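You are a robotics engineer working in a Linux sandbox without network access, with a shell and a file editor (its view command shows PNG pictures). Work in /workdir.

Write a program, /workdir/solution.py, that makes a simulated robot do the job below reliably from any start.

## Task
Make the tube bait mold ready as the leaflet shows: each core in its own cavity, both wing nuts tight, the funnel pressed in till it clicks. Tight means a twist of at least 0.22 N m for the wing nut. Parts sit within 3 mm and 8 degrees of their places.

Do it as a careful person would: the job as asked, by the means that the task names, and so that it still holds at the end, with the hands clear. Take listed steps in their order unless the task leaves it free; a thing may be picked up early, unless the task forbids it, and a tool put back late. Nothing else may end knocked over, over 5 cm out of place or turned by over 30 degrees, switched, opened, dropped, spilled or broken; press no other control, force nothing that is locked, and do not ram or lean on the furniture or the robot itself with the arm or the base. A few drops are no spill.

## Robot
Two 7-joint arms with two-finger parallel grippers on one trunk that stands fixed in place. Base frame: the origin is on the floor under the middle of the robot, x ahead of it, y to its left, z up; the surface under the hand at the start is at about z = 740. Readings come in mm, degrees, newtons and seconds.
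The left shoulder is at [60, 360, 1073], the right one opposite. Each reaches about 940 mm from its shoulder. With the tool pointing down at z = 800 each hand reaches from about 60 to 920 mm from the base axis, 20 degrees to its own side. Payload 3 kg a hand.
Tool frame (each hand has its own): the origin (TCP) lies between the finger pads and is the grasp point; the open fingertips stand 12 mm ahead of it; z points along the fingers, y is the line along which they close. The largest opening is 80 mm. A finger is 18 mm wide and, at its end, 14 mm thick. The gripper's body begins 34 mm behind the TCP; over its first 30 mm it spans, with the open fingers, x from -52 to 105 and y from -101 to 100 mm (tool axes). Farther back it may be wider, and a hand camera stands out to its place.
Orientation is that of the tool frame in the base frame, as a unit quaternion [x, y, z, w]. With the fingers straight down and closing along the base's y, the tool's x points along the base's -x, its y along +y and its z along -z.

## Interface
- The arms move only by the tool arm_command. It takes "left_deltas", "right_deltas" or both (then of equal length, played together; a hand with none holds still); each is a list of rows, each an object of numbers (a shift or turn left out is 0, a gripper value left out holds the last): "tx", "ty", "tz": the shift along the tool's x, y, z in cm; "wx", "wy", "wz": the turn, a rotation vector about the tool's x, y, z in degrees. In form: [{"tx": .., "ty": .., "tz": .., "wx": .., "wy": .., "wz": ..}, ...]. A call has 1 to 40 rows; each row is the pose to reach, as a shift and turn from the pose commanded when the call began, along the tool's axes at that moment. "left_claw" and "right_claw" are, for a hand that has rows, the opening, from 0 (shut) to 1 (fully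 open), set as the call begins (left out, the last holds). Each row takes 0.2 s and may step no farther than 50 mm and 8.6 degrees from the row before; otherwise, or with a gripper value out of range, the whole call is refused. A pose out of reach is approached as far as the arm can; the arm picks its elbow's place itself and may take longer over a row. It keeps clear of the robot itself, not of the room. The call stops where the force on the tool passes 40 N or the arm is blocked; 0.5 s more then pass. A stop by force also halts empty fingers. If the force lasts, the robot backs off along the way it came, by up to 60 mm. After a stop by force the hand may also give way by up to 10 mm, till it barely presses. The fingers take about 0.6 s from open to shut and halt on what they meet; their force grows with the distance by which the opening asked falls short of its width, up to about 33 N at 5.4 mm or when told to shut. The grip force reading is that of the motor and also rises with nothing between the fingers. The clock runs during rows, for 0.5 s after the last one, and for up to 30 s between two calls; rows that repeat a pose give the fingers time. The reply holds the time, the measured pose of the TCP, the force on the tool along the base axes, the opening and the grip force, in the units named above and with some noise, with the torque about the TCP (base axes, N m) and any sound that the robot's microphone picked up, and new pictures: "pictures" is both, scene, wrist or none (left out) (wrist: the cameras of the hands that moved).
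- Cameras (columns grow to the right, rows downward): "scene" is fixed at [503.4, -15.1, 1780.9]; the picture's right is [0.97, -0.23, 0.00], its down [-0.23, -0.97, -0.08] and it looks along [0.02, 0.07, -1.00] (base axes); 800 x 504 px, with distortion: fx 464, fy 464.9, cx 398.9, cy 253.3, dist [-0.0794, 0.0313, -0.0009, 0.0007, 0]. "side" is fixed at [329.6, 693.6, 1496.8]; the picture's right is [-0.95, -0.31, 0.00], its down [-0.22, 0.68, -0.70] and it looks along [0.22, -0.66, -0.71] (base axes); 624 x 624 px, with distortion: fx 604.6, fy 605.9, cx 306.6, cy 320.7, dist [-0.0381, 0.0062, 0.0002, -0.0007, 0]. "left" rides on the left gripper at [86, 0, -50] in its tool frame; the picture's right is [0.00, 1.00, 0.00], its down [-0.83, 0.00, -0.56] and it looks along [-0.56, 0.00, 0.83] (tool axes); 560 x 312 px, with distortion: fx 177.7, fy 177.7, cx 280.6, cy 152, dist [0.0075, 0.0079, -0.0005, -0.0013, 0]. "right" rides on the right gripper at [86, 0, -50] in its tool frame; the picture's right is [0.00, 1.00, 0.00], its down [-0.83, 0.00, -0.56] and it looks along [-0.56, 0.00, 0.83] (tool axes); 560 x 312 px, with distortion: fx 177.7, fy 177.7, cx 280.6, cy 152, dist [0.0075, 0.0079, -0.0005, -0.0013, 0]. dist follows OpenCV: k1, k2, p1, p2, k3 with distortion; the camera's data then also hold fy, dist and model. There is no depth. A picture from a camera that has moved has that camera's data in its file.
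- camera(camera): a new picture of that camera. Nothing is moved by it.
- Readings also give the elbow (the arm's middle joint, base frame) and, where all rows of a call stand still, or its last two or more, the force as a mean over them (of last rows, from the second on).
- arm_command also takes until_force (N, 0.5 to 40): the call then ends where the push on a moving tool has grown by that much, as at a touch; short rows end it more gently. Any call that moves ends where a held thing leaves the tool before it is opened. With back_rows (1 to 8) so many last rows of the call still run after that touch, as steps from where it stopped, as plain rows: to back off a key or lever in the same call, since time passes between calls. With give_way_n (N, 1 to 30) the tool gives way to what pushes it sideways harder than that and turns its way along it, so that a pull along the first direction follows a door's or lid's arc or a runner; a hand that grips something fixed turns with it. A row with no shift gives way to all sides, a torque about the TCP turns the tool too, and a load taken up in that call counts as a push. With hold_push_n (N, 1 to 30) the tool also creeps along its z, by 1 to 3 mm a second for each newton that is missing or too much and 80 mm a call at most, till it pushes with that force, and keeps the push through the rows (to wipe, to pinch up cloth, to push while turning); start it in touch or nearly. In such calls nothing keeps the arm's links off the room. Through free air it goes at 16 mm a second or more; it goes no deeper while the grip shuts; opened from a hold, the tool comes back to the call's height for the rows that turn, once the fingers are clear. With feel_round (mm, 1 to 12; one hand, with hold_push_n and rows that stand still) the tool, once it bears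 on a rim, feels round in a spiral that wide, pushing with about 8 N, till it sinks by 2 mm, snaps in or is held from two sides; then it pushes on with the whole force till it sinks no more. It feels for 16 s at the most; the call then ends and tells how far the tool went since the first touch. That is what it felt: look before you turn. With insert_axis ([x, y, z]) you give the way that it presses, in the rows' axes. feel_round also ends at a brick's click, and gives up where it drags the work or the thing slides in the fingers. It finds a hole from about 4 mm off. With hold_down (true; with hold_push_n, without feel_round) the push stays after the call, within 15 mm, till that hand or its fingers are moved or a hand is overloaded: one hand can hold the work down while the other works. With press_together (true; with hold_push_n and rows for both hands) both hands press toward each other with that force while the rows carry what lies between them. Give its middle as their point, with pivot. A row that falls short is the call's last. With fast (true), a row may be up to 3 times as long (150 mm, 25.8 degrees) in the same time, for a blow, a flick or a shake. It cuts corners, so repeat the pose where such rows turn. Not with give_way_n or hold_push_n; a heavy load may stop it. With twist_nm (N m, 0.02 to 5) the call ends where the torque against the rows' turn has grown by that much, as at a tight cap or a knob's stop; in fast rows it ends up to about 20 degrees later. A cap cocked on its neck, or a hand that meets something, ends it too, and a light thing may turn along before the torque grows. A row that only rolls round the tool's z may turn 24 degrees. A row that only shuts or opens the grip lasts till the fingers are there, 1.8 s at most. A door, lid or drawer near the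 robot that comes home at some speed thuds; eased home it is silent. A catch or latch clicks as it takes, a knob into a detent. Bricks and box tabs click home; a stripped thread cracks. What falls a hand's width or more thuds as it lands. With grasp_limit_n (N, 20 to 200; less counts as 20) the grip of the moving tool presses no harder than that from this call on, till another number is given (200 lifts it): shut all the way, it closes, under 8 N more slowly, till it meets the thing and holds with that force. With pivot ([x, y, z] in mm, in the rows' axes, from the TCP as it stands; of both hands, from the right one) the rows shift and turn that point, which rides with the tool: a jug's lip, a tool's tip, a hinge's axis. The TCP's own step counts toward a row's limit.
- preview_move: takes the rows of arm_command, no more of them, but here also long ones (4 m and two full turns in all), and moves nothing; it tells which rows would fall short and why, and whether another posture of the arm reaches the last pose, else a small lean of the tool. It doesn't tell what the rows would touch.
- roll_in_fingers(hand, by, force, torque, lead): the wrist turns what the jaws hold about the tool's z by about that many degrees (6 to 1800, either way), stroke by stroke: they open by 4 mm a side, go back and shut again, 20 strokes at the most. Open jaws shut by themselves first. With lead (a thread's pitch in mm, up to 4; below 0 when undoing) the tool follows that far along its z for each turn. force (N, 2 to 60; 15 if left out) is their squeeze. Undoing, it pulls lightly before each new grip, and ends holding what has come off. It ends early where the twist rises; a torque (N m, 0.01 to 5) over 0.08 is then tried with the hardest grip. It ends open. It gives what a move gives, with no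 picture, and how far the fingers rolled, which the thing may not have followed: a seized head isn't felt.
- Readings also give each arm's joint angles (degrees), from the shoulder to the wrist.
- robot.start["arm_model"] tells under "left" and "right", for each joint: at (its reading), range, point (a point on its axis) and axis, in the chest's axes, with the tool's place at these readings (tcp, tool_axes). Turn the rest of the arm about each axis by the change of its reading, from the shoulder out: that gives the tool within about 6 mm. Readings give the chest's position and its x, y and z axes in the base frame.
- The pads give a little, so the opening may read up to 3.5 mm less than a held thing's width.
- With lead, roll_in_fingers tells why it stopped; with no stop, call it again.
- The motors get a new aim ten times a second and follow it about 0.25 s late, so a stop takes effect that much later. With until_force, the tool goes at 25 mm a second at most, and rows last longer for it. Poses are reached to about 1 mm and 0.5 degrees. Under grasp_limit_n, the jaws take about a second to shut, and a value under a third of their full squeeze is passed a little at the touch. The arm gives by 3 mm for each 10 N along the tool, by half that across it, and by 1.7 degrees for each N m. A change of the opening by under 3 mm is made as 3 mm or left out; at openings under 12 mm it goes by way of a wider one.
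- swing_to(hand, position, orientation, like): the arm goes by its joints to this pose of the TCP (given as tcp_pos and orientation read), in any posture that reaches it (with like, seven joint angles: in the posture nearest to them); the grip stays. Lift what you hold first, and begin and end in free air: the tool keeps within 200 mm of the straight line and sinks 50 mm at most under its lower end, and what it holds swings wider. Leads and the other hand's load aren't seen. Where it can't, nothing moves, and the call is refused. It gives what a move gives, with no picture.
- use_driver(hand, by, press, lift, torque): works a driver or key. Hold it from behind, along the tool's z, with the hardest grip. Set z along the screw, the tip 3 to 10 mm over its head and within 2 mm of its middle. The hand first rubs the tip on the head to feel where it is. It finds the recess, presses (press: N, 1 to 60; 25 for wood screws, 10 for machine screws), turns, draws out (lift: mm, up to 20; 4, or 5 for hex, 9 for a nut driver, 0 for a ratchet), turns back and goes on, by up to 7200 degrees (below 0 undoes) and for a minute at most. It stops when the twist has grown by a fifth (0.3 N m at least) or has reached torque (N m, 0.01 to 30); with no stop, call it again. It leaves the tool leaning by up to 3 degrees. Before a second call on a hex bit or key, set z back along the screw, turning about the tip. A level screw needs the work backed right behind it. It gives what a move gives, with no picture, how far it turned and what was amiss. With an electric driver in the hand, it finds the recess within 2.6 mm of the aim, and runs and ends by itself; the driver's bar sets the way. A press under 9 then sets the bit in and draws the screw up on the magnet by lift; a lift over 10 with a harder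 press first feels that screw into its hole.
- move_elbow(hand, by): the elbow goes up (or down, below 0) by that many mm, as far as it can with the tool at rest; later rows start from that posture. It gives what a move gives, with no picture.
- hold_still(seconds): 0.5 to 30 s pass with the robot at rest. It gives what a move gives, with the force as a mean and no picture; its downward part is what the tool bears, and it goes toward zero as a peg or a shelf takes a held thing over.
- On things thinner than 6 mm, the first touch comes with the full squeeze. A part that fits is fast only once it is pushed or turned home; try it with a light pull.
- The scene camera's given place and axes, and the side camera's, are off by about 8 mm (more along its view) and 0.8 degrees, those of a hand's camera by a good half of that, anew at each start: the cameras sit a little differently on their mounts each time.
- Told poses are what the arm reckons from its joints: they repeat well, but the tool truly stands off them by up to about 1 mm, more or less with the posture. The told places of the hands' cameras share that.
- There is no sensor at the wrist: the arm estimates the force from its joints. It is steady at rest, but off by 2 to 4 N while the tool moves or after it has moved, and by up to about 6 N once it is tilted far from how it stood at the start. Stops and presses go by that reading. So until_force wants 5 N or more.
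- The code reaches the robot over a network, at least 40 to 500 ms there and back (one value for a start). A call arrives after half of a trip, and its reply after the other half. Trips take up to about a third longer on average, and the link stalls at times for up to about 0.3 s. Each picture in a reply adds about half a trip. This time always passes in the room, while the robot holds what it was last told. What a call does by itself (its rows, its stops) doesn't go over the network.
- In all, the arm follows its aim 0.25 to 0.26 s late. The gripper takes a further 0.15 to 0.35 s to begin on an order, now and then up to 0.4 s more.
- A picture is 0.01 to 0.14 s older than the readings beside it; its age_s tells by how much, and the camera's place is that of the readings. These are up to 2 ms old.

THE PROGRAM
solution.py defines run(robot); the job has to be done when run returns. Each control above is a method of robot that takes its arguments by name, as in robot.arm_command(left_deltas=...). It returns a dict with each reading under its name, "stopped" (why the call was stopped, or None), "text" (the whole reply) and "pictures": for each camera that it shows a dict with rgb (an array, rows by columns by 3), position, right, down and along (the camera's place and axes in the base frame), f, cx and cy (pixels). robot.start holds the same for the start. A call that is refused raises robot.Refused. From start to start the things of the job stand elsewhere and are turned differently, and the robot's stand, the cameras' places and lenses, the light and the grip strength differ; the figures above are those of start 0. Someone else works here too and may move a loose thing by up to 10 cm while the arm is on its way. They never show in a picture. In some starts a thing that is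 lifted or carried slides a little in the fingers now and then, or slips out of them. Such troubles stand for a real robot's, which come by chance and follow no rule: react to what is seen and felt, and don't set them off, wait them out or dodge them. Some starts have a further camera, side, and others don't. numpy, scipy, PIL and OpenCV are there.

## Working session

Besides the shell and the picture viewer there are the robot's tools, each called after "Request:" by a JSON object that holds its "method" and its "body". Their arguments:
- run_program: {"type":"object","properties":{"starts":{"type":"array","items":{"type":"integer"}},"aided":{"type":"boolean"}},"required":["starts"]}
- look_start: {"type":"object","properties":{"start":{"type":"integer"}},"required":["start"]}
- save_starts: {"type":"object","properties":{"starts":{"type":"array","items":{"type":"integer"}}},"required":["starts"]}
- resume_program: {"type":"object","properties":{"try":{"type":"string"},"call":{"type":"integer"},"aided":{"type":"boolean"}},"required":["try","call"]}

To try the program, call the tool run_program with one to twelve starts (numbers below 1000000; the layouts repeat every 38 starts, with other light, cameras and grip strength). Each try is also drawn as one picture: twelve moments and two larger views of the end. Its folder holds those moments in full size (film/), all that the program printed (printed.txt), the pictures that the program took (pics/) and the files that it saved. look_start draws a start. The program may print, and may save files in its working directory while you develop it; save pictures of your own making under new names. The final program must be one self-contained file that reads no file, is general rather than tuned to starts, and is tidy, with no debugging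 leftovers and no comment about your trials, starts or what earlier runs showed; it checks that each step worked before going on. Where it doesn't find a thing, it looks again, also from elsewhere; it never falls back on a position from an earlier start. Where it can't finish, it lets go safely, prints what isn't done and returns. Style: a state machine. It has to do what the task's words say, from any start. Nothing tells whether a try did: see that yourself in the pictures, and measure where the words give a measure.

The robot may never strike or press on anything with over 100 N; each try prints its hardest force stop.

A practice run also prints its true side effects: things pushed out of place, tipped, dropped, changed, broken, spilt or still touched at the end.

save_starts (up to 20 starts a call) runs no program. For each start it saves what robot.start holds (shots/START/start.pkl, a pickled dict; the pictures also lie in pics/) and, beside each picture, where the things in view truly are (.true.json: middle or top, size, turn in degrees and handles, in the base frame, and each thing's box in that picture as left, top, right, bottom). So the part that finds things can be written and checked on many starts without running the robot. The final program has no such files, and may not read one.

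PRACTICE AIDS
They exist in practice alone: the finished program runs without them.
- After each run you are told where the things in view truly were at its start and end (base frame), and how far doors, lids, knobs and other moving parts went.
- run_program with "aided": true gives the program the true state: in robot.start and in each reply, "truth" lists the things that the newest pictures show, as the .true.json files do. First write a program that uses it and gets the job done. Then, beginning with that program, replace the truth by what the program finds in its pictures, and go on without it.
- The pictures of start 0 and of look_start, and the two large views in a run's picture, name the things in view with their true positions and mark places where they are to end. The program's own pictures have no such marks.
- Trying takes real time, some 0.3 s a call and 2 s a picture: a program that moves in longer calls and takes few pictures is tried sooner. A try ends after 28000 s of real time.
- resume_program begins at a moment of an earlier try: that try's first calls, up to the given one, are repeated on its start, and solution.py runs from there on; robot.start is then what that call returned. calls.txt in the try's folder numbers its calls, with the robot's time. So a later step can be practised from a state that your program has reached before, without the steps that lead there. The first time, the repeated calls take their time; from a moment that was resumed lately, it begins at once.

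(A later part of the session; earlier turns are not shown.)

```bash
cd /workdir && cat src/50* src/60* src/70*
```

```text
# ---------------------------------------------------------------- the arms

DOWN = np.diag([-1.0, 1.0, -1.0])
WIDE = 80.0
FULL_STRETCH = 0.996


def tool_axes(yaw, pitch=0):
    """Fingers down, turned by yaw; pitch raises the camera's side."""
    return turn(np.multiply.outer(yaw, Z)) @ DOWN @ turn(np.multiply.outer(pitch, Y))


def lean_of(where):
    """The level rotation vector that tips the fingers from straight down to where they point."""
    pointing = where[..., :3, 2]
    return unit(np.cross(-Z, pointing)) * angle_between(-Z, pointing)[..., None]


def backed_off(where, height):
    """The tool as nearly straight above as it can be without shifting along the fingers' closing line."""
    return pose(np.multiply.outer(height, unit(Z - where[2, 1] * where[:3, 1]))) @ where


def line_to(start, goal, step, turn_step=6.0):
    """Evenly spaced poses from just after start to goal."""
    shift, spin = goal[:3, 3] - start[:3, 3], turn_vector(goal[:3, :3] @ start[:3, :3].T)
    count = max(1, math.ceil(np.linalg.norm(shift) / step), math.ceil(np.linalg.norm(spin) / turn_step))
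    shares = np.arange(1, count + 1)[:, None] / count
    return list(pose(start[:3, 3] + shares * shift, turn(shares * spin) @ start[:3, :3]))


class Chain:
    """An arm's joints, to tell beforehand what it reaches and where its links will be."""

    def __init__(self, model, chest):
        self.at, self.limits = np.array(model['at']), np.array(model['range'])
        self.points = carry(chest, np.array(model['point']))
        self.axes = unit(np.array(model['axis'])) @ chest[:3, :3].T
        self.tool = chest @ pose(model['tcp'], np.array(model['tool_axes']).T)
        self.shoulder = self.points[0]
        self.sense = np.sign(self.axes[0, 2])

    def bearing(self, position):
        return np.degrees(np.arctan2(position[..., 1] - self.shoulder[1], position[..., 0] - self.shoulder[0]))

    def middle_yaw(self, position):
        return self.bearing(position) - self.sense * self.limits[6].mean()

    def yaw_of(self, where):
        """The tool's yaw, counted within the sweep of the last joint."""
        level = turn(-lean_of(where)) @ where[..., :3, :3] @ DOWN
        middle = self.middle_yaw(where[..., :3, 3])
        return middle + wrap(heading(level) - middle)

    def stretch(self, goals):
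        """The share of their length to which upper arm and forearm have to stretch."""
        elbow, wrist = self.points[3:5]
        hand, shoulder = spot(inverse(self.tool), wrist), spot(inverse(goals), self.shoulder)
        across = np.linalg.norm(shoulder[..., :2], axis=-1) - np.linalg.norm(hand[:2])
        return np.hypot(across, shoulder[..., 2] - hand[2]) / (math.dist(self.shoulder, elbow) + math.dist(elbow, wrist))

    def forward(self, angles):
        moved, points, axes = pose(np.zeros((len(angles), 3))), [], []
        for point, axis, change in zip(self.points, self.axes, (angles - self.at).T):
            points.append(spot(moved, point))
            axes.append(moved[:, :3, :3] @ axis)
            spin = turn(change[:, None] * axis)
            moved = moved @ pose(point - spin @ point, spin)
        return moved @ self.tool, np.stack(points, 1), np.stack(axes, 1)

    def upright(self, goals):
        """Joint angles with the elbow up that bring the tool near each goal."""
        bearing = self.bearing(goals[:, :3, 3])
        angles = np.tile([0.0, 30, 0, 95, 0, 55, 0], (len(goals), 1))
        angles[:, 0], angles[:, 6] = self.sense * bearing, self.sense * (bearing - self.yaw_of(goals))
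        return angles

    def solve(self, goals):
        """For each goal: how strained the posture is (infinite out of reach), and the joints' places."""
        angles = self.upright(goals)
        for _ in range(14):
            tool, points, axes = self.forward(angles)
            spin = turn_vector(goals[:, :3, :3] @ np.swapaxes(tool[:, :3, :3], 1, 2))
            error = np.hstack([goals[:, :3, 3] - tool[:, :3, 3], 4 * spin])
            effect = np.dstack([np.radians(np.cross(axes, tool[:, None, :3, 3] - points)), 4 * axes])
            step = (effect @ np.linalg.solve(np.swapaxes(effect, 1, 2) @ effect + 0.05 * np.eye(6), error[..., None]))[..., 0]
            angles += step * 20 / np.maximum(np.abs(step).max(1, keepdims=True), 20)
        room = np.minimum(angles - self.limits[:, 0], self.limits[:, 1] - angles).min(1)
        stretch = self.stretch(goals)
        strain = np.clip(1 - room / 30, 0, None) ** 2 + 3 * np.clip((stretch - 0.9) * 10, 0, None) ** 4
        strain += np.clip(np.abs(angles[:, 4]) / 60 - 0.5, 0, None) ** 2
        return np.where((np.abs(error).max(1) < 4) & (room > 6) & (stretch < FULL_STRETCH), strain, np.inf), points


class Arm:
    """One arm with its gripper and camera. Moves are given as poses in the base frame."""

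    def __init__(self, robot, side):
        self.robot, self.side, self.reply = robot, side, robot.start
        chest = pose(robot.start['chest position'], np.array(robot.start['chest axes']).T)
        self.chain = Chain(robot.start['arm_model'][side], chest)
        self.camera = Camera(robot.start['pictures'][side], self.pose)
        self.outward = np.sign(self.chain.shoulder[1])
        self.park = pose(self.chain.shoulder * (1, 1, 0) + (340, 130 * self.outward, TABLE + 290), DOWN)
        self.mold = None
        self.clicked = False

    def read(self, name):
        return self.reply[f'{self.side}_{name}']

    @property
    def pose(self):
        return pose(self.read('tcp_pos'), Rotation.from_quat(self.read('orientation')).as_matrix())

    @property
    def opening(self):
        return self.read('grip_width')

    @property
    def swivel(self):
        """How far the elbow has drifted to the side, as it does when the hand turns."""
        return abs(self.read('joint angles')[2])

    def raise_elbow(self):
        self.reply = self.robot.move_elbow(hand=self.side, by=300)

    def swing_to_park(self):
        quaternion = Rotation.from_matrix(self.park[:3, :3]).as_quat()
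        self.reply = self.robot.swing_to(hand=self.side, position=self.park[:3, 3].tolist(), orientation=quaternion.tolist(),
                                         like=self.chain.upright(self.park[None])[0].tolist())

    def rows(self, poses):
        steps = inverse(self.pose) @ np.array(poses)
        values = np.hstack([steps[:, :3, 3] / 10, turn_vector(steps[:, :3, :3])])
        return [dict(zip(('tx', 'ty', 'tz', 'wx', 'wy', 'wz'), map(float, row))) for row in values]

    def command(self, poses, opening=None, **options):
        options[f'{self.side}_deltas'] = self.rows(poses)
        if opening is not None:
            options[f'{self.side}_claw'] = float(np.clip(opening / WIDE, 0, 1))
        self.reply = self.robot.arm_command(**options)
        self.clicked |= any(line.startswith('heard') and ('snap' in line or 'click' in line)
                            for line in self.reply['text'].splitlines())
        return not self.reply['stopped']

    def follow(self, poses):
        """Goes through closely spaced poses; False if it was stopped or fell short."""
        for first in range(0, len(poses), 24):
            piece = poses[first:first + 24]
            for rest in piece, piece[-1:]:
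                if not self.command(line_to(self.pose, rest[0], 45, 8) + rest[1:]):
                    return False
                miss = np.linalg.norm(self.pose[:3, 3] - piece[-1][:3, 3])
                if miss < 2.5:
                    break
            if miss > 6:
                return False
        return True

    def slide(self, goal, step):
        return self.follow(line_to(self.pose, goal, step))

    def lower(self, poses, force):
        """Goes through poses till it touches something."""
        for first in range(0, len(poses), 36):
            if not self.command(line_to(self.pose, poses[first], 45, 8) + list(poses[first + 1:first + 36]), until_force=force):
                break

    def feel_in(self, width, force):
        self.command([self.pose] * 2, hold_push_n=force, feel_round=width, insert_axis=(-self.pose[2, :3]).tolist())

    def roll(self, yaw, step, advance=0.0, **options):
        """Turns the upright tool about its own axis to a yaw, advancing along it; False if it was stopped."""
        angle = float(self.chain.yaw_of(self.pose) - yaw)
        count = max(1, math.ceil(abs(angle) / step))
        options[f'{self.side}_deltas'] = [{'wz': angle * k / count, 'tz': advance / 10 * k / count} for k in range(1, count + 1)]
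        self.reply = self.robot.arm_command(**options)
        return not self.reply['stopped']

    def twist(self):
        """The mean torque about the vertical that the tool bears at rest."""
        readings = []
        for _ in range(3):
            self.command([self.pose])
            readings.append(self.read('wrist_torque')[2])
        return np.mean(readings)

    def grip(self, opening):
        self.command([self.pose] * 2, opening)

    def look(self):
        self.command([self.pose] * 2, pictures='wrist')
        return View(self.reply['pictures'][self.side], self.camera, self.pose, self.opening)

    def between(self, start, goal, step):
        """Poses from just after start to goal that turn the way the wrist can."""
        ends = np.array([start, goal])
        places, leans, yaws = ends[:, :3, 3], lean_of(ends), self.chain.yaw_of(ends)
        spin = np.hypot(yaws[1] - yaws[0], np.linalg.norm(leans[1] - leans[0]))
        count = max(1, math.ceil(np.linalg.norm(places[1] - places[0]) / step), math.ceil(spin / 6))
        places, leans, yaws = (np.linspace(*values, count + 1)[1:] for values in (places, leans, yaws))
        return list(pose(places, turn(leans) @ tool_axes(yaws)))


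# ---------------------------------------------------------------- room to move

def spaced(low, high, step):
    return np.linspace(low, high, max(2, math.ceil((high - low) / step) + 1))


def box_faces(lows, highs, step):
    points = grid(*[spaced(low, high, step) for low, high in zip(lows, highs)])
    return points[(np.isclose(points, lows) | np.isclose(points, highs)).any(1)]


def finger_points(narrowest, widest):
    """Points of the space that the fingers sweep between two openings."""
    layers = [grid(spaced(-half, half, 4.5), spaced(narrowest / 2, widest / 2 + thick, 4.5), (z,))
              for z, half, thick in ((12, 9, 14), (5, 9, 15), (-3, 9, 16), (-14, 10, 20), (-26, 11, 25))]
    return np.vstack([layer * (1, side, 1) for layer in layers for side in (1, -1)])


BODY_POINTS = np.vstack([
    grid(spaced(-20, 20, 14), spaced(-101, 101, 14), (-34,)),
    grid((-51, -36, 36, 51), spaced(-101, 101, 14), (-41.5,)),
    grid((-51, 51), spaced(-101, 101, 14), (-56, -72, -100)),
    grid(spaced(63, 87, 12), (-18, -6, 6, 18), (-41.5,)),
    grid((105,), (-18, -6, 6, 18), (-59, -80)),
])
LEAFLET_PLANES = ConvexHull([(x, y, z) for x in (-210, 210) for y, z in ((0, -5), (134, 265), (193, -5))]).equations


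class Room:
    """The space that the things on the table leave to a hand."""

    def __init__(self, things):
        self.leaflets = [thing for thing in things if thing.kind is LEAFLET]
        self.tops = heights([solid for thing in things if thing.kind is not LEAFLET for solid in thing.solids])
        self.near, self.wide = cv2.dilate(self.tops, disc(2.5)), cv2.dilate(self.tops, disc(10))

    @staticmethod
    def sunk(chart, poses, points):
        placed = carry(poses, points)
        return (look_up(chart, placed) - placed[..., 2]).max(-1)

    def depth(self, poses, narrowest, widest):
        """How far each pose would have to rise for the hand to be clear; below 0 it is clear."""
        return np.maximum(self.sunk(self.near, poses, finger_points(narrowest, widest)) + 0.6,
                          self.sunk(self.wide, poses, BODY_POINTS) + 2.5)

    def leaflet_gap(self, points):
        gaps = [(carry(inverse(thing.pose), points) @ LEAFLET_PLANES[:, :3].T + LEAFLET_PLANES[:, 3]).max(-1)
                for thing in self.leaflets]
        return np.min(gaps + [np.full(points.shape[:-1], 1000.0)], 0)

    def strain(self, arm, poses, opening, load=np.zeros((0, 3))):
        """The strain of each pose for an arm; infinite out of reach or too near the leaflet."""
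        if not len(poses):
            return np.zeros(0)
        strain, joints = arm.chain.solve(poses)
        hand = np.vstack([BODY_POINTS[::2], finger_points(opening, opening)[::3], load])
        forearm = joints[:, [4]] + np.array([0, 0.25, 0.5])[:, None] * (joints[:, [3]] - joints[:, [4]])
        links = np.hstack([carry(poses, grid((0,), (0,), (-125, -170, -215, -250))), forearm])
        gap = np.minimum(self.leaflet_gap(carry(poses, hand)).min(1), self.leaflet_gap(links).min(1) - 62)
        return np.where(gap > 7, strain + np.clip(1 - gap / 30, 0, None), np.inf)

    def route(self, arm, start, goal, opening, held=None):
        """Poses that lead up, across over everything and down to the goal; None if there is no way."""
        load = np.zeros((0, 3)) if held is None else carry(held.pose, held.kind.skin)
        body = np.vstack([BODY_POINTS, finger_points(arm.opening, arm.opening), finger_points(opening, opening), load])
        step = 30 if held is None else 22
        for pull in (0, 50, 110, 190):
            stops = [start] + [pose(-min(pull, max(end[0, 3] - 380, 0)) * X) @ end for end in (start, goal)] + [goal]
            across = np.array([start] + [where for a, b in zip(stops, stops[1:]) if not np.allclose(a, b)
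                                         for where in arm.between(a, b, step)])
            lift = self.sunk(np.maximum(self.wide, TABLE + 40), across, body) + (9 if held else 16)
            across[:, 2, 3] = np.maximum(across[:, 2, 3], (across[:, 2, 3] + lift).max())
            climb, descent = line_to(start, across[0], 14), line_to(across[-1], goal, 12)
            if np.isfinite(self.strain(arm, across[min(2, len(across) - 1):], opening, load[::4])).all():
                return climb + list(across) + [across[-1]] + descent
        return None

    def viewpoints(self, arm, target, distance, best_pitch):
        """Tool poses from which the camera has a target in plain view, and how awkward each one is."""
        yaw, pitch, below, farther = grid(range(-180, 180, 20), (-35, -17, 0, 18), (0, 0.25), (1, 1.3, 1.7)).T
        axes, mount = tool_axes(yaw, pitch), arm.camera.mount
        rays = unit(mount[:3, 2] + below[:, None] * mount[:3, 1]) * (distance * farther)[:, None]
        poses = pose(target - (axes @ (mount[:3, 3] + rays)[..., None])[..., 0], axes)
        sight = target + unit(spot(poses, mount[:3, 3]) - target)[:, None] * np.arange(30, distance, 4)[:, None]
        hidden = (look_up(self.tops, sight) > sight[..., 2]).any(1) | (self.leaflet_gap(sight) < 3).any(1)
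        strain = np.full(len(poses), np.inf)
        clear = self.depth(poses, WIDE, WIDE) < -10
        strain[clear] = self.strain(arm, poses[clear], WIDE)
        return poses, strain + 3 * hidden + below + 3 * (farther - 1) + np.abs(pitch - best_pitch) / 30


# ---------------------------------------------------------------- plans

BACK_OFF = 35.0
MOVE_COST = 1.5


@dataclass
class Plan:
    """One move of a thing: by which arm and grasp, from which tool pose, to which pose of the thing."""
    arm: Arm
    grasp: Grasp
    pick: np.ndarray
    cost: float
    goal: np.ndarray = None
    seats: bool = False


def awkwardness(room, arm, poses, grasps, limit=400):
    """How awkward each tool pose is with its grasp; infinite where it cannot be taken."""
    lean, slant = np.linalg.norm(lean_of(poses), axis=1), np.abs(poses[:, 2, 1])
    possible = (lean < 53) & (slant < 0.34) & (arm.chain.stretch(poses) < FULL_STRETCH)
    cost = np.where(possible, (lean / 45) ** 2 + 2 * slant, np.inf)
    widths = np.array([grasp.width for grasp in grasps])
    for width in np.unique(widths):
        rows = np.flatnonzero((widths == width) & np.isfinite(cost))
        if len(rows):
            cost[rows] += np.where(room.depth(poses[rows], width, width + GAPE) < 0, 0, np.inf)
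            cost[rows] += 0.5 * (room.depth(poses[rows], width, width + GAPE + 12) > 0)
    cost += [grasp.cost for grasp in grasps]
    rows = np.flatnonzero(np.isfinite(cost))
    rows = np.random.default_rng(0).permutation(rows)
    rows = rows[np.argsort(cost[rows] // 1.0, kind='stable')]
    cost[rows[limit:]] = np.inf
    rows = rows[:limit]
    for width in np.unique(widths[rows]):
        same = rows[widths[rows] == width]
        cost[same] += room.strain(arm, poses[same], width + GAPE)
        same = same[np.isfinite(cost[same])]
        cost[same] += 0.3 * room.strain(arm, raised(poses[same], BACK_OFF + 10), width + GAPE)
    return cost


def easiest(room, arm, places, grasps):
    """For each grasp: the cost of the easiest of the places, and that place."""
    poses = places[:, None] @ np.array([grasp.tool for grasp in grasps])
    cost = awkwardness(room, arm, poses.reshape(-1, 4, 4), grasps * len(places)).reshape(len(places), -1)
    return cost.min(0), places[cost.argmin(0)]


def lies_flat(kind, where):
    """A lying nut rocks on its hub, so that a wing tip may be as low as the table."""
    return kind is NUT and abs(where[2, 2]) < 0.5


def levelled(kind, where):
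    """A lying nut is grasped as if its wings lay level."""
    if not lies_flat(kind, where):
        return where
    return where @ pose(axes=turn(-np.degrees(np.arctan(where[2, 0] / where[2, 1])) * Z))


def set_down_poses(kind, goals, tools):
    """The goals tipped a little toward an upright hand, no farther than the thing falls back by itself."""
    lean = lean_of(goals @ tools)
    ease = np.clip(np.linalg.norm(lean, axis=-1, keepdims=True) - 30, 0, kind.settles)
    tipped = pose(goals[..., :3, 3], turn(-unit(lean) * ease) @ goals[..., :3, :3])
    tipped[..., 2, 3] += (carry(goals, kind.shape.corners)[..., 2].min(-1)
                          - carry(tipped, kind.shape.corners)[..., 2].min(-1))
    return tipped


class Planner:
    """Finds the next move that brings a thing to its seat, by way of the table where one move will not do."""

    def __init__(self, kind, arms, room, area, seat, rng):
        self.kind, self.arms, self.room, self.area, self.rng = kind, arms, room, area, rng
        self.seats = seat @ (spins(24) if kind is NUT else kind.twins)

    def plan(self, where, favourite=None, jitter=0.0):
        """The cheapest next move. It keeps to the favourite arm if it can; jitter varies the choice of grasp."""
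        def bias(arm):
            return self.rng.uniform(0, jitter) + 1.2 * (favourite not in (None, arm))

        where, found = levelled(self.kind, where), []
        for moves in range(4):
            if not found or moves == found[0][0] + 1 and found[0][1].cost > MOVE_COST * moves:
                found += [(moves, plan) for plan in self.search(where, moves, bias)[:1]]
        if found:
            return min((plan for _, plan in found), key=lambda plan: plan.cost)
        return self.shift(where, self.picks(where[None], self.kind.loose_grasps(where), bias))

    def shift(self, where, picks):
        """The easiest way to put it in a roomy place, lying as it did."""
        foot = carry(where, self.kind.shape.corners)[:, 2].min()
        shifts = self.stopovers(picks, [pose(np.append(-self.kind.centre(where)[:2], -foot)) @ where])
        return next(filter(self.passable, sorted(shifts, key=lambda plan: plan.cost)), None)

    def search(self, where, moves, bias=lambda arm: 0):
        """The best first moves after which the thing is seated in so many more, costed with those."""
        kind = self.kind
        picks = self.picks(where @ kind.twins, [grasp for grasp in kind.grasps if moves or grasp.seats], bias)
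        if not moves:
            plans = sorted(self.seatings(picks), key=lambda plan: plan.cost)
            return list(itertools.islice(filter(self.passable, plans[:12]), 1))
        attitudes = [kind.resting(rest, 0, 0, 0, 0) for rest in kind.rests if rest.moves == moves - 1]
        plans = sorted(self.stopovers(picks, attitudes), key=lambda plan: plan.cost)[:(12, 16, 4)[moves - 1]]
        whole = (replace(plan, cost=plan.cost + MOVE_COST + after.cost)
                 for plan in filter(self.passable, plans) for after in self.search(plan.goal, moves - 1)[:1])
        return sorted(itertools.islice(whole, 4 - moves), key=lambda plan: plan.cost)

    def passable(self, plan):
        """Whether the arm finds its way to the thing, and on with it."""
        put = raised(plan.goal @ plan.grasp.tool, BACK_OFF / 2)
        held = Thing(self.kind, inverse(plan.grasp.tool))
        return (self.room.route(plan.arm, plan.pick, put, plan.grasp.width, held)
                and self.room.route(plan.arm, plan.arm.park, raised(plan.pick, BACK_OFF), plan.grasp.width + GAPE))

    def picks(self, places, grasps, bias):
        found = []
        for arm in self.arms if grasps else ():
            found += [Plan(arm, grasp, place @ grasp.tool, cost + bias(arm))
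                      for grasp, cost, place in zip(grasps, *easiest(self.room, arm, places, grasps)) if np.isfinite(cost)]
        return found

    def seatings(self, picks):
        for arm in self.arms:
            own = [pick for pick in picks if pick.arm is arm]
            if own:
                costs, goals = easiest(self.room, arm, self.seats, [pick.grasp for pick in own])
                yield from (replace(pick, goal=goal, seats=True, cost=pick.cost + cost)
                            for pick, cost, goal in zip(own, costs, goals) if np.isfinite(cost))

    def free_places(self, origin):
        """Roomy places on the table, near the seat, the arms and where the thing comes from."""
        places = grid(*[np.arange(0, size, 5) for size in CHART_SIZE]) * CELL + CHART_CORNER
        bare = cv2.distanceTransform((self.room.tops <= TABLE).astype(np.uint8), cv2.DIST_L2, 5) * CELL
        inland = cv2.distanceTransform(self.area, cv2.DIST_L2, 5) * CELL
        gap = np.minimum(look_up(bare, places), self.room.leaflet_gap(np.insert(places, 2, TABLE + 60, 1)) - 20)
        gap = np.minimum(gap, look_up(inland, places) * 1.5 - 40) - self.kind.radius
        reach = np.max([np.linalg.norm(places - arm.chain.shoulder[:2], axis=1) for arm in self.arms], 0)
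        merit = np.minimum(gap, 100) - 0.12 * np.linalg.norm(places - origin[:2], axis=1)
        merit -= 0.3 * np.clip(reach - 720, 0, None) + 0.1 * np.linalg.norm(places - self.seats[0, :2, 3], axis=1)
        merit = np.where(gap > 12, merit + self.rng.uniform(0, 8, len(merit)), -np.inf)
        for _ in range(5):
            place = places[merit.argmax()]
            if np.isfinite(merit.max()):
                yield place
            merit[np.linalg.norm(places - place, axis=1) < 90] = -np.inf

    def stopovers(self, picks, attitudes):
        """For each roomy place, arm and attitude of the thing: the easiest ways to put it there."""
        if not picks:
            return
        for rank, place in enumerate(self.free_places(picks[0].pick[:3, 3])):
            for arm, attitude in itertools.product(self.arms, attitudes):
                own = [pick for pick in picks if pick.arm is arm]
                if not own:
                    continue
                goals = np.repeat(pose(np.append(place, TABLE)) @ spins(12) @ attitude, len(own), 0)
                plans = own * 12
                tools = np.array([plan.grasp.tool for plan in plans])
                eased = set_down_poses(self.kind, goals, tools)
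                costs = awkwardness(self.room, arm, eased @ tools, [plan.grasp for plan in plans], 200)
                costs += [plan.cost for plan in plans]
                costs += 0.25 * rank + angle_between(eased[:, :3, 2], goals[:, :3, 2]) / 20
                by_yaw = costs.reshape(12, -1)
                for row in sorted((third + by_yaw[third:third + 4].min(1).argmin() for third in (0, 4, 8))):
                    best = row * len(own) + by_yaw[row].argmin()
                    if np.isfinite(costs[best]):
                        yield replace(plans[best], goal=goals[best], cost=costs[best])
```

```bash
cd /workdir && cat src/80*
```

```text
# ---------------------------------------------------------------- the job

FAINT = 0.3
CLEAR = 0.42
THREAD = 7.0
TIGHT = 0.45
SETBACKS = 6


class Setback(Exception):
    """A step did not turn out as it should."""


def require(condition, otherwise):
    if not condition:
        raise Setback(otherwise)


@dataclass(eq=False)
class Task:
    """A thing to be put in. seat is in the mold's frame; from rim above it on, the thing is in its hole."""
    name: str
    kind: Kind
    seat: np.ndarray
    rim: float
    sitting: Thing = None
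    fastened: bool = False

    @property
    def done(self):
        return self.sitting is not None and (self.fastened or self.kind not in (NUT, FUNNEL))

    @cached_property
    def showing(self):
        """Its kind, cut down to what sticks out of the mold."""
        return self.kind if self.kind in (LID, NUT) else replace(self.kind, shape=self.kind.shape.above(self.rim))

    def sighted(self, mold, views):
        """The thing as the views show it in its seat, or None if they do not."""
        kind, seat = self.showing, mold @ self.seat
        guesses = seat[None]
        if kind is NUT:
            guesses = np.vstack([raised(seat, -depth) @ spins(24)[:12] for depth in (0, THREAD / 2, THREAD)])
        guess = max(guesses, key=lambda where: judge(kind, where, views).score)
        seen = judge(kind, refine(kind.shape, guess, views, (1, 1, 1.5, 2, 2, 5), pose(kind.centre(guess))), views)
        off, tilt = np.linalg.norm(seen.centre - kind.centre(guess)), angle_between(seen.pose[:3, 2], Z)
        return seen if seen.quality > kind.plain and off < 2.5 and tilt < (1.5 if kind is LID else 8) else None


def leaflet_steps():
    tasks = [Task(kind.name, kind, pose((*pocket, PLATE - 8)), 8) for kind, pocket in zip(CORES, POCKETS)]
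    orders = 'first', 'second'
    tasks += [Task(f'{order} dowel pin', PIN, pose((*hole, PLATE - 11)), 11) for order, hole in zip(orders, DOWELS)]
    tasks += [Task(LID.name, LID, pose(PLATE * Z), 28)]
    tasks += [Task(f'{order} wing nut', NUT, pose((*stud, LID_TOP + THREAD)), 5) for order, stud in zip(orders, STUDS)]
    return tasks + [Task(FUNNEL.name, FUNNEL, pose((*SPRUE, LID_TOP - 9)), 9)]


class State(Enum):
    EXPLORE = auto()
    SURVEY = auto()
    CALIBRATE = auto()
    FIND = auto()
    CHOOSE = auto()
    INSPECT = auto()
    PICK = auto()
    CARRY = auto()
    SET_DOWN = auto()
    SEAT = auto()
    CHECK = auto()
    TIGHTEN = auto()
    PRESS = auto()
    REVIEW = auto()
    RECOVER = auto()
    LEAVE = auto()
    END = auto()


class Job:
    """The state machine. Each state is the method of its name, which returns the next state or raises Setback."""

    def __init__(self, robot):
        self.robot, self.rng = robot, np.random.default_rng(0)
        self.arms = [Arm(robot, 'left'), Arm(robot, 'right')]
        self.tasks = leaflet_steps()
        self.task = self.tasks[0]
        self.area = self.leaflet = self.mold = self.rack = None
        self.views, self.loose, self.doubted = [], [], []
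        self.thing = self.plan = self.held = None
        self.setbacks = self.moves = 0
        self.reviewed = False

    def run(self):
        state = State.EXPLORE
        while state is not State.END:
            try:
                state = getattr(self, state.name.lower())()
            except (Setback, self.robot.Refused) as setback:
                print(f'{self.task.name}: {setback}')
                self.setbacks += 1
                state = State.RECOVER if self.setbacks < SETBACKS + 4 else State.END
        undone = [task.name for task in self.tasks if not task.done]
        print(f'Not done: {", ".join(undone)}.' if undone else 'The mold is ready.')

    # ------------------------------------------------------------ what is known

    def sticking_out(self):
        """The things that sit in the mold and are not part of its shape."""
        return [task.sitting for task in self.tasks
                if task.sitting and (self.mold.kind is MOLD or task.kind in (NUT, FUNNEL))]

    def room(self, without=None):
        things = [self.leaflet, self.mold, self.rack] + self.loose + self.sticking_out()
        return Room([thing for thing in things if thing and thing is not without])

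    def floor(self, without=None):
        """A chart of the flat tops on which a thing may lie."""
        slabs = [thing for thing in self.loose + [self.rack] if thing and thing.kind in (LID, RACK) and thing is not without]
        return heights(self.mold.solids[:2] + [thing.solids[0] for thing in slabs])

    def planner(self):
        seat = self.mold.pose @ self.task.seat
        return Planner(self.task.kind, self.arms, self.room(self.thing), self.area, seat, self.rng)

    def replan(self, favourite=None):
        self.plan = self.planner().plan(self.thing.pose, favourite, 0.7 * min(self.setbacks, 3))
        require(self.plan, 'there is no way to take it')

    def sight_mold(self, views, before=()):
        """The mold's pose as the arm in use sees it in these views, past the solids before it."""
        hidden = list(before) + [solid for thing in self.sticking_out() for solid in thing.solids]
        return refine(self.mold.kind.shape, self.arm.mold, [view.without(hidden) for view in views],
                      (0.7, 0.7, 0.5, 0.1, 0.1, 0.2), reaches=(3, 2, 2))

    def holding(self):
        if self.held is None:
            return False
        grasp = self.plan.grasp
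        return self.arm.opening > 3 if grasp.loose else abs(self.arm.opening + 0.6 - grasp.width) < 2.5

    # ------------------------------------------------------------ getting about

    def use(self, arm):
        """Gets the other arm out of this one's way."""
        if arm is not self.arm:
            self.park()
            self.arm = arm

    def park(self):
        self.travel(self.arm.park)
        if self.arm.swivel > 8:
            self.arm.swing_to_park()

    def travel(self, goal, opening=WIDE):
        arm = self.arm
        if arm.swivel > 80 and self.held is None and goal is not arm.park:
            self.park()
        if arm.swivel > 25:
            arm.raise_elbow()
        if self.held is None:
            route = self.room().route(arm, arm.pose, goal, opening)
        else:
            route = self.room(self.thing).route(arm, arm.pose, goal, arm.opening, Thing(self.thing.kind, self.held))
        require(route, 'there is no way for the arm')
        if self.held is None and abs(arm.opening - opening) > 3:
            arm.grip(opening)
        arrived = arm.follow(route)
        require(self.held is None or self.holding(), 'it has slipped')
        require(arrived, 'the arm did not get there')

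    def let_go(self, opening):
        """Opens the fingers and rises till they could open fully."""
        arm = self.arm
        arm.grip(min(opening, WIDE))
        self.held = None
        height = max(BACK_OFF, self.room().depth(arm.pose[None], 0, WIDE)[0] + 8)
        require(arm.slide(backed_off(arm.pose, height), 6), 'the hand did not come clear')

    def look_round(self, target, distance, count, pitch=0, yaw=None):
        """Views of a target from so many different sides."""
        arm, room, views = self.arm, self.room(), []
        poses, costs = room.viewpoints(arm, target, distance, pitch)
        yaws = arm.chain.yaw_of(poses)
        costs += self.rng.uniform(0, 0.3 * min(self.setbacks, 3), len(costs))
        for _ in range(count):
            turning = np.abs(yaws - arm.chain.yaw_of(arm.pose)) / 250 if yaw is None else np.abs(yaws - yaw) / 60
            order = np.argsort(costs + turning)[:8]
            best = next((k for k in order if np.isfinite(costs[k]) and room.route(arm, arm.pose, poses[k], WIDE)), None)
            if best is not None:
                self.travel(poses[best])
                views.append(arm.look())
                costs += 4 * np.clip(1 - np.abs(wrap(yaws - yaws[best])) / 80, 0, None)
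        return views

    def look_at_mold(self, count):
        views = self.look_round(spot(self.mold.pose, PLATE * Z), 145, count)
        require(views, 'the mold is out of reach')
        return views

    # ------------------------------------------------------------ states: finding

    def explore(self):
        """Looks over the table from high up for its extent and for the leaflet, which the arms have to avoid."""
        views = []
        self.use(self.arms[1])
        for arm in self.arms:
            self.use(arm)
            ahead, own = 60 * (self.setbacks % 3), []
            for inward, yaw in (0, -30), (210, -10), (420, 0):
                self.travel(pose(arm.park[:3, 3] + (ahead + 40, -inward * arm.outward, 0), tool_axes(yaw * arm.outward)))
                own.append(arm.look())
            arm.camera.learn_table(own)
            views += own
        mosaic = Mosaic(views, TABLE + 8)
        self.area = table_area(mosaic)
        require(self.area.any(), 'the table is not in sight')
        leaflet = find_leaflet(mosaic, self.area)
        require(leaflet.quality > CLEAR, 'the leaflet is not in sight')
        self.leaflet = leaflet
        return State.SURVEY

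    def survey(self):
        """Takes pictures of all the table within reach, each time from somewhat other places."""
        places = np.argwhere(self.area) * CELL + CHART_CORNER
        places = places[np.min([np.linalg.norm(places - arm.chain.shoulder[:2], axis=1) for arm in self.arms], 0) < 900]
        targets = grid(*[spaced(low + 100, high - 100, 250) for low, high in zip(places.min(0), places.max(0))], (TABLE,))
        targets[:, :2] += self.rng.uniform(-20, 20, (len(targets), 2)) * min(self.setbacks, 3)
        targets = targets[self.room().leaflet_gap(targets) > 0]
        middle, self.views = np.clip(np.median(targets[:, 1]), -100, 100), []
        for arm in sorted(self.arms, key=lambda arm: arm is not self.arm):
            self.use(arm)
            views = [view for target in targets if (target[1] > middle) == (arm.outward > 0)
                     for view in self.look_round(target, 280, 1, 18, 0)]
            if arm.mold is None:
                require(views, 'the table is out of reach')
                arm.camera.learn_mount(views)
            self.views += views
        if any(arm.mold is None for arm in self.arms):
            return State.CALIBRATE
        self.use(min(self.arms, key=lambda arm: math.dist(arm.chain.shoulder, self.mold.centre)))
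        self.views += self.look_at_mold(3)
        return State.FIND

    def calibrate(self):
        """Finds the mold, and with it how each hand's camera really sits."""
        mosaic = Mosaic(self.views, TABLE + 8)
        self.area = table_area(mosaic)
        mold = find_slab(MOLD, mosaic, self.area, self.leaflet.solids)
        require(mold.quality > FAINT, 'the mold is not in sight')
        self.mold = mold
        for arm in sorted(self.arms, key=lambda arm: arm is not self.arm):
            self.use(arm)
            close = self.look_at_mold(4)
            where = locate_again(self.mold, TABLE, close).pose
            views = close + [view for view in self.views if view.camera is arm.camera]
            where = refine(MOLD.shape, where, views, (5, 5, 1, 0.2, 0.2, 2), None, (6, 4, 3, 2, 2), [arm.camera])
            require(judge(MOLD, where, close).quality > CLEAR, 'the mold is not where it seemed to be')
            arm.mold = self.mold.pose = where
            self.views += close
        self.leaflet.pose = refine(LEAFLET.shape, self.leaflet.pose, self.views, (8, 8, 1, 0.1, 0.1, 2))
        return State.FIND

    def find(self):
        """Finds the loose things in the survey's pictures."""
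        task, fixed = self.task, self.leaflet.solids + self.mold.solids
        if not task.sitting and self.moves:
            self.note_seated(task.sighted(self.sight_mold(self.views[-3:]), self.views[-3:]))
        wanted = [task.kind for task in self.tasks if not task.sitting]
        mosaic = Mosaic(self.views, TABLE + 8)
        rack = find_slab(RACK, mosaic, self.area, fixed)
        self.rack = rack if rack.quality > CLEAR else self.rack
        self.loose = [find_slab(LID, mosaic, self.area, fixed)] if LID in wanted else []
        self.loose = [thing for thing in self.loose if thing.quality > FAINT]
        floor = self.floor()
        area = cv2.erode(self.area * (heights(self.leaflet.solids) <= TABLE), disc(10))
        del mosaic
        mosaic = Mosaic(self.views, floor + 9)
        for kind in filter(wanted.count, CORES + [FUNNEL, NUT, PIN]):
            known = self.leaflet.solids + (self.rack.solids if self.rack and kind in (NUT, FUNNEL, PIN) else [])
            known += [solid for thing in self.loose + self.sticking_out() + [self.mold]
                      for solid, (_, paint) in zip(thing.solids, thing.kind.shape.solids) if paint or kind is PIN]
            matches = list(find_parts(kind, wanted.count(kind) + (10 if kind is PIN else 3), mosaic, area, floor, known))
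            for match in matches:
                match.quality -= 0.15 * sum(other.kind is kind and math.dist(other.centre, match.centre) < 12
                                            for other in self.doubted)
            for match in sorted(matches, key=lambda match: -match.quality):
                same = [other for other in self.loose if other.kind is kind]
                if (match.quality > FAINT and len(same) < wanted.count(kind)
                        and all(math.dist(other.centre, match.centre) > 20 for other in same)):
                    self.loose.append(match)
        return State.CHOOSE

    def choose(self):
        """Takes up the first step of the leaflet that is not done, and plans its next move."""
        task = next((task for task in self.tasks if not task.done), None)
        if (task is None or task.kind is LID) and not self.reviewed:
            return State.REVIEW
        if task is None:
            return State.LEAVE
        if self.tasks.index(task) > self.tasks.index(self.task):
            self.setbacks = self.moves = 0
        self.task = task
        if task.sitting:
            return State.TIGHTEN if task.kind is NUT else State.PRESS
        seat = spot(self.mold.pose, task.seat[:3, 3])
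        things = [thing for thing in self.loose if thing.kind is task.kind]
        require(things, 'it is not in sight')
        if self.thing not in things:
            self.thing = min(things, key=lambda thing: math.dist(thing.centre, seat))
        self.replan()
        return State.INSPECT

    def inspect(self):
        """Looks at the thing from close by with the arm that is to take it, and plans with what that shows."""
        thing = self.thing
        self.use(self.plan.arm)
        views = self.look_round(thing.centre, 125 + thing.kind.radius / 2, 2)
        require(views, 'there is no place to look at it from')
        seen = locate_again(thing, look_up(self.floor(thing), thing.centre), views)
        if seen.quality < CLEAR:
            self.doubted.append(thing)
            raise Setback('it is not where it was seen')
        thing.pose = seen.pose
        self.replan(self.arm)
        return State.PICK if self.plan.arm is self.arm else State.INSPECT

    # ------------------------------------------------------------ states: handling

    def pick(self):
        """Makes sure from just above that the thing is still there, and takes it."""
        arm, thing, grasp = self.arm, self.thing, self.plan.grasp
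        self.moves += 1
        require(self.moves < 14, 'it has been moved often and is no nearer to its seat')
        self.travel(backed_off(self.plan.pick, BACK_OFF), grasp.width + GAPE)
        views = [arm.look()]
        seen = refine(thing.kind.shape, thing.pose, views, (1, 1, 0.3, 0.3, 0.3, 1.5), pose(thing.centre))
        require(judge(thing.kind, seen, views).quality > FAINT, 'it is no longer where it was')
        pick = seen @ inverse(thing.pose) @ self.plan.pick
        arm.lower(backed_off(pick, np.append(np.arange(BACK_OFF - 3, 7, -2.5), np.linspace(6, 0, 5))), 8)
        require(arm.pose[2, 3] - pick[2, 3] < 2.5, 'the fingers met something on their way down')
        if lies_flat(thing.kind, seen):
            arm.lower(backed_off(arm.pose, -np.arange(0.7, 6, 0.7)), 5)
        arm.grip(0)
        self.held = inverse(arm.pose) @ pick @ inverse(grasp.tool)
        self.held[1, 3] = inverse(grasp.tool)[1, 3]
        require(self.holding(), 'the fingers did not get hold of it as planned')
        return State.CARRY

    def carry(self):
        """Brings the thing over its seat, or over the place where it is to be put down."""
        plan, grasp = self.plan, inverse(self.held)
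        if plan.seats:
            self.travel(raised(self.arm.mold @ inverse(self.mold.pose) @ plan.goal @ grasp, self.task.rim + 9))
        else:
            self.travel(raised(set_down_poses(self.thing.kind, plan.goal, grasp) @ grasp, 16))
        return State.SEAT if plan.seats else State.SET_DOWN

    def set_down(self):
        """Lowers the thing onto the table, to take it again in a better way."""
        self.arm.lower(raised(self.arm.pose, -np.arange(1.25, 21, 1.25)), 6)
        self.thing.pose = self.plan.goal
        self.let_go(self.arm.opening + GAPE)
        return State.CHOOSE if self.setbacks < SETBACKS else State.LEAVE

    def seat(self):
        """Lines the held thing up with its hole by sight, lowers it, and feels it in if it bears on the rim."""
        arm, task = self.arm, self.task
        for each in self.arms:
            each.clicked = False
        for spiral in (3,) if task.kind is LID else (3, 5):
            view = arm.look()
            require(self.holding(), 'it has slipped')
            held = locate_held(task.kind, view.tool @ self.held, view)
            self.held = inverse(view.tool) @ held.pose
            goal = self.sight_mold([view], held.solids) @ inverse(self.mold.pose) @ self.plan.goal @ inverse(self.held)
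            arm.slide(raised(goal, task.rim + 7), 3)
            arm.lower(raised(goal, np.arange(task.rim + 6, -4, -1.25)), 8)
            if arm.pose[2, 3] - goal[2, 3] > 1.5 and self.holding():
                arm.feel_in(spiral, 14)
            require(self.holding(), 'it has slipped')
            if arm.pose[2, 3] - goal[2, 3] < min(task.rim - 2, 4):
                self.let_go(arm.opening + GAPE)
                return State.CHECK
            arm.slide(raised(arm.pose, goal[2, 3] + task.rim + 9 - arm.pose[2, 3]), 3)
        raise Setback('it does not go in')

    def sight_seated(self):
        """The thing in its seat, as seen from where the hand is or else from two sides."""
        seen = self.task.sighted(self.arm.mold, [self.arm.look()])
        if not seen:
            views = self.look_round(spot(self.mold.pose, self.task.seat[:3, 3] + 15 * Z), 130, 2)
            seen = self.task.sighted(self.arm.mold, views)
        return seen

    def check(self):
        """Looks whether the thing sits in its place."""
        seen = self.sight_seated()
        require(seen, 'it does not sit in its place')
        self.loose.remove(self.thing)
        self.note_seated(seen)
        return State.CHOOSE

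    def note_seated(self, seen):
        self.task.sitting = seen
        if seen and seen.kind is LID:
            self.mold.kind, self.reviewed = CLOSED_MOLD, False

    def tighten(self):
        """Runs the wing nut down by half turns, holding it by its hub, till it is tight."""
        task, opening = self.task, 50
        hub = task.seat[:3, 3] + (18 - THREAD) * Z
        room, place = self.room(task.sitting), spot(self.mold.pose, hub)
        self.use(min(self.arms, key=lambda arm: (arm is not self.arm) + room.strain(
            arm, pose(place, tool_axes(arm.chain.middle_yaw(place) + np.arange(-90, 91, 30))), opening).max()))
        arm = self.arm
        last = arm.chain.middle_yaw(place) - 85
        first = last + 15 + (heading(task.sitting.pose) - last - 15) % 180
        self.travel(pose(place + BACK_OFF * Z, tool_axes(first)), opening)
        views = [arm.look()]
        mold = self.sight_mold(views)
        task.sitting = task.sighted(mold, views)
        require(task.sitting, 'it is not on its stud')
        place, first = spot(mold, hub), first + wrap(2 * (heading(task.sitting.pose) - first)) / 2
        arm.slide(pose(place + BACK_OFF * Z, tool_axes(first)), 3)
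        arm.lower(raised(pose(place, tool_axes(first)), np.linspace(BACK_OFF, 0, 16)), 8)
        require(arm.pose[2, 3] - place[2] < 2.5, 'the fingers met something on their way down')
        for _ in range(20):
            arm.grip(0)
            require(13 < arm.opening < 20, 'the fingers did not get hold of its hub')
            if not arm.roll(last, 8, 1.6, twist_nm=0.4) and self.draw_tight(opening):
                self.let_go(opening)
                task.sitting = self.sight_seated()
                require(task.sitting, 'it is not on its stud')
                task.fastened = True
                return State.CHOOSE
            arm.grip(opening)
            yaw = arm.chain.yaw_of(arm.pose)
            if yaw < last + 20:
                arm.slide(pose(place + 5 * Z, arm.pose[:3, :3]), 7)
                require(arm.roll(yaw + 180, 18), 'the fingers met something')
            arm.slide(pose(place, tool_axes(arm.chain.yaw_of(arm.pose))), 3)
        raise Setback('it does not get tight')

    def draw_tight(self, opening):
        """Turns the nut on in small steps; whether it then bears the full twist at rest."""
        arm = self.arm
        arm.grip(opening)
        slack = arm.twist()
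        arm.grip(0)
        for _ in range(10):
            arm.roll(arm.chain.yaw_of(arm.pose) - 6, 6)
            if arm.twist() - slack > TIGHT:
                return True
        return False

    def press(self):
        """Presses the funnel down with the shut fingertips till it clicks."""
        arm, task = self.arm, self.task
        mouth = task.seat[:3, 3] + FUNNEL.shape.corners[:, 2].max() * Z
        yaw, pitch = grid(range(-180, 180, 15), (-20, -10, 0, 10, 20)).T
        poses = pose(spot(arm.mold, mouth), tool_axes(yaw, pitch)) @ pose(np.outer(9 * np.sign(pitch), X) - 12 * Z)
        grasps = [Grasp(pose(), 0, abs(lean) / 10) for lean in pitch]
        costs = awkwardness(self.room(task.sitting), arm, poses, grasps)
        costs += np.abs(arm.chain.yaw_of(poses) - arm.chain.yaw_of(arm.pose)) / 250
        require(np.isfinite(costs.min()), 'its mouth is out of reach')
        touch = poses[costs.argmin()]
        self.travel(raised(touch, 12), 0)
        for force in (28, 33, 38):
            arm.slide(raised(touch, 4), 3)
            arm.lower(raised(touch, np.arange(3, -24, -0.8)), force)
            if any(arm.clicked for arm in self.arms):
                break
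        self.let_go(0)
        require(any(arm.clicked for arm in self.arms), 'it does not click')
        task.fastened = True
        return State.CHOOSE

    def review(self):
        """Before the mold is closed, and at the end: looks whether all still sits in its place."""
        views = self.look_at_mold(2)
        mold = self.sight_mold(views)
        for task in [task for task in self.tasks if task.sitting in self.sticking_out()]:
            seen = task.sighted(mold, views) or task.sighted(mold, self.look_round(task.sitting.centre, 130, 2))
            task.sitting = seen
            if not seen or task.kind is NUT and seen.pose[2, 3] > (mold @ task.seat)[2, 3] - THREAD / 2:
                task.fastened = False
                raise Setback(f'the {task.name} is not in its place')
        self.reviewed = True
        return State.CHOOSE

    # ------------------------------------------------------------ states: trouble and the end

    def recover(self):
        """Puts down what is still held and gets clear; then looks at everything anew, or gives up."""
        arm, self.reviewed = self.arm, False
        if self.held is not None and arm.opening > 3 and arm.pose[2, 3] > self.plan.pick[2, 3] + 8:
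            plan = replace(self.plan, seats=False)
            self.plan = self.planner().shift(plan.pick @ inverse(plan.grasp.tool), [plan])
            if self.plan:
                self.plan.grasp = replace(plan.grasp, loose=True)
                return State.CARRY
            self.plan = plan
            arm.lower(raised(arm.pose, -np.arange(1.5, 120, 1.5)), 6)
        try:
            self.let_go(arm.opening + GAPE * (arm.read('grasp_force') > 5))
            self.park()
        except Setback:
            require(arm.pose[2, 3] > TABLE + 130, 'the hand is stuck')
            arm.swing_to_park()
        if self.setbacks >= SETBACKS:
            return State.LEAVE
        return State.SURVEY if self.leaflet else State.EXPLORE

    def leave(self):
        """Takes the hands clear of the work."""
        self.park()
        return State.END


def run(robot):
    Job(robot).run()
```

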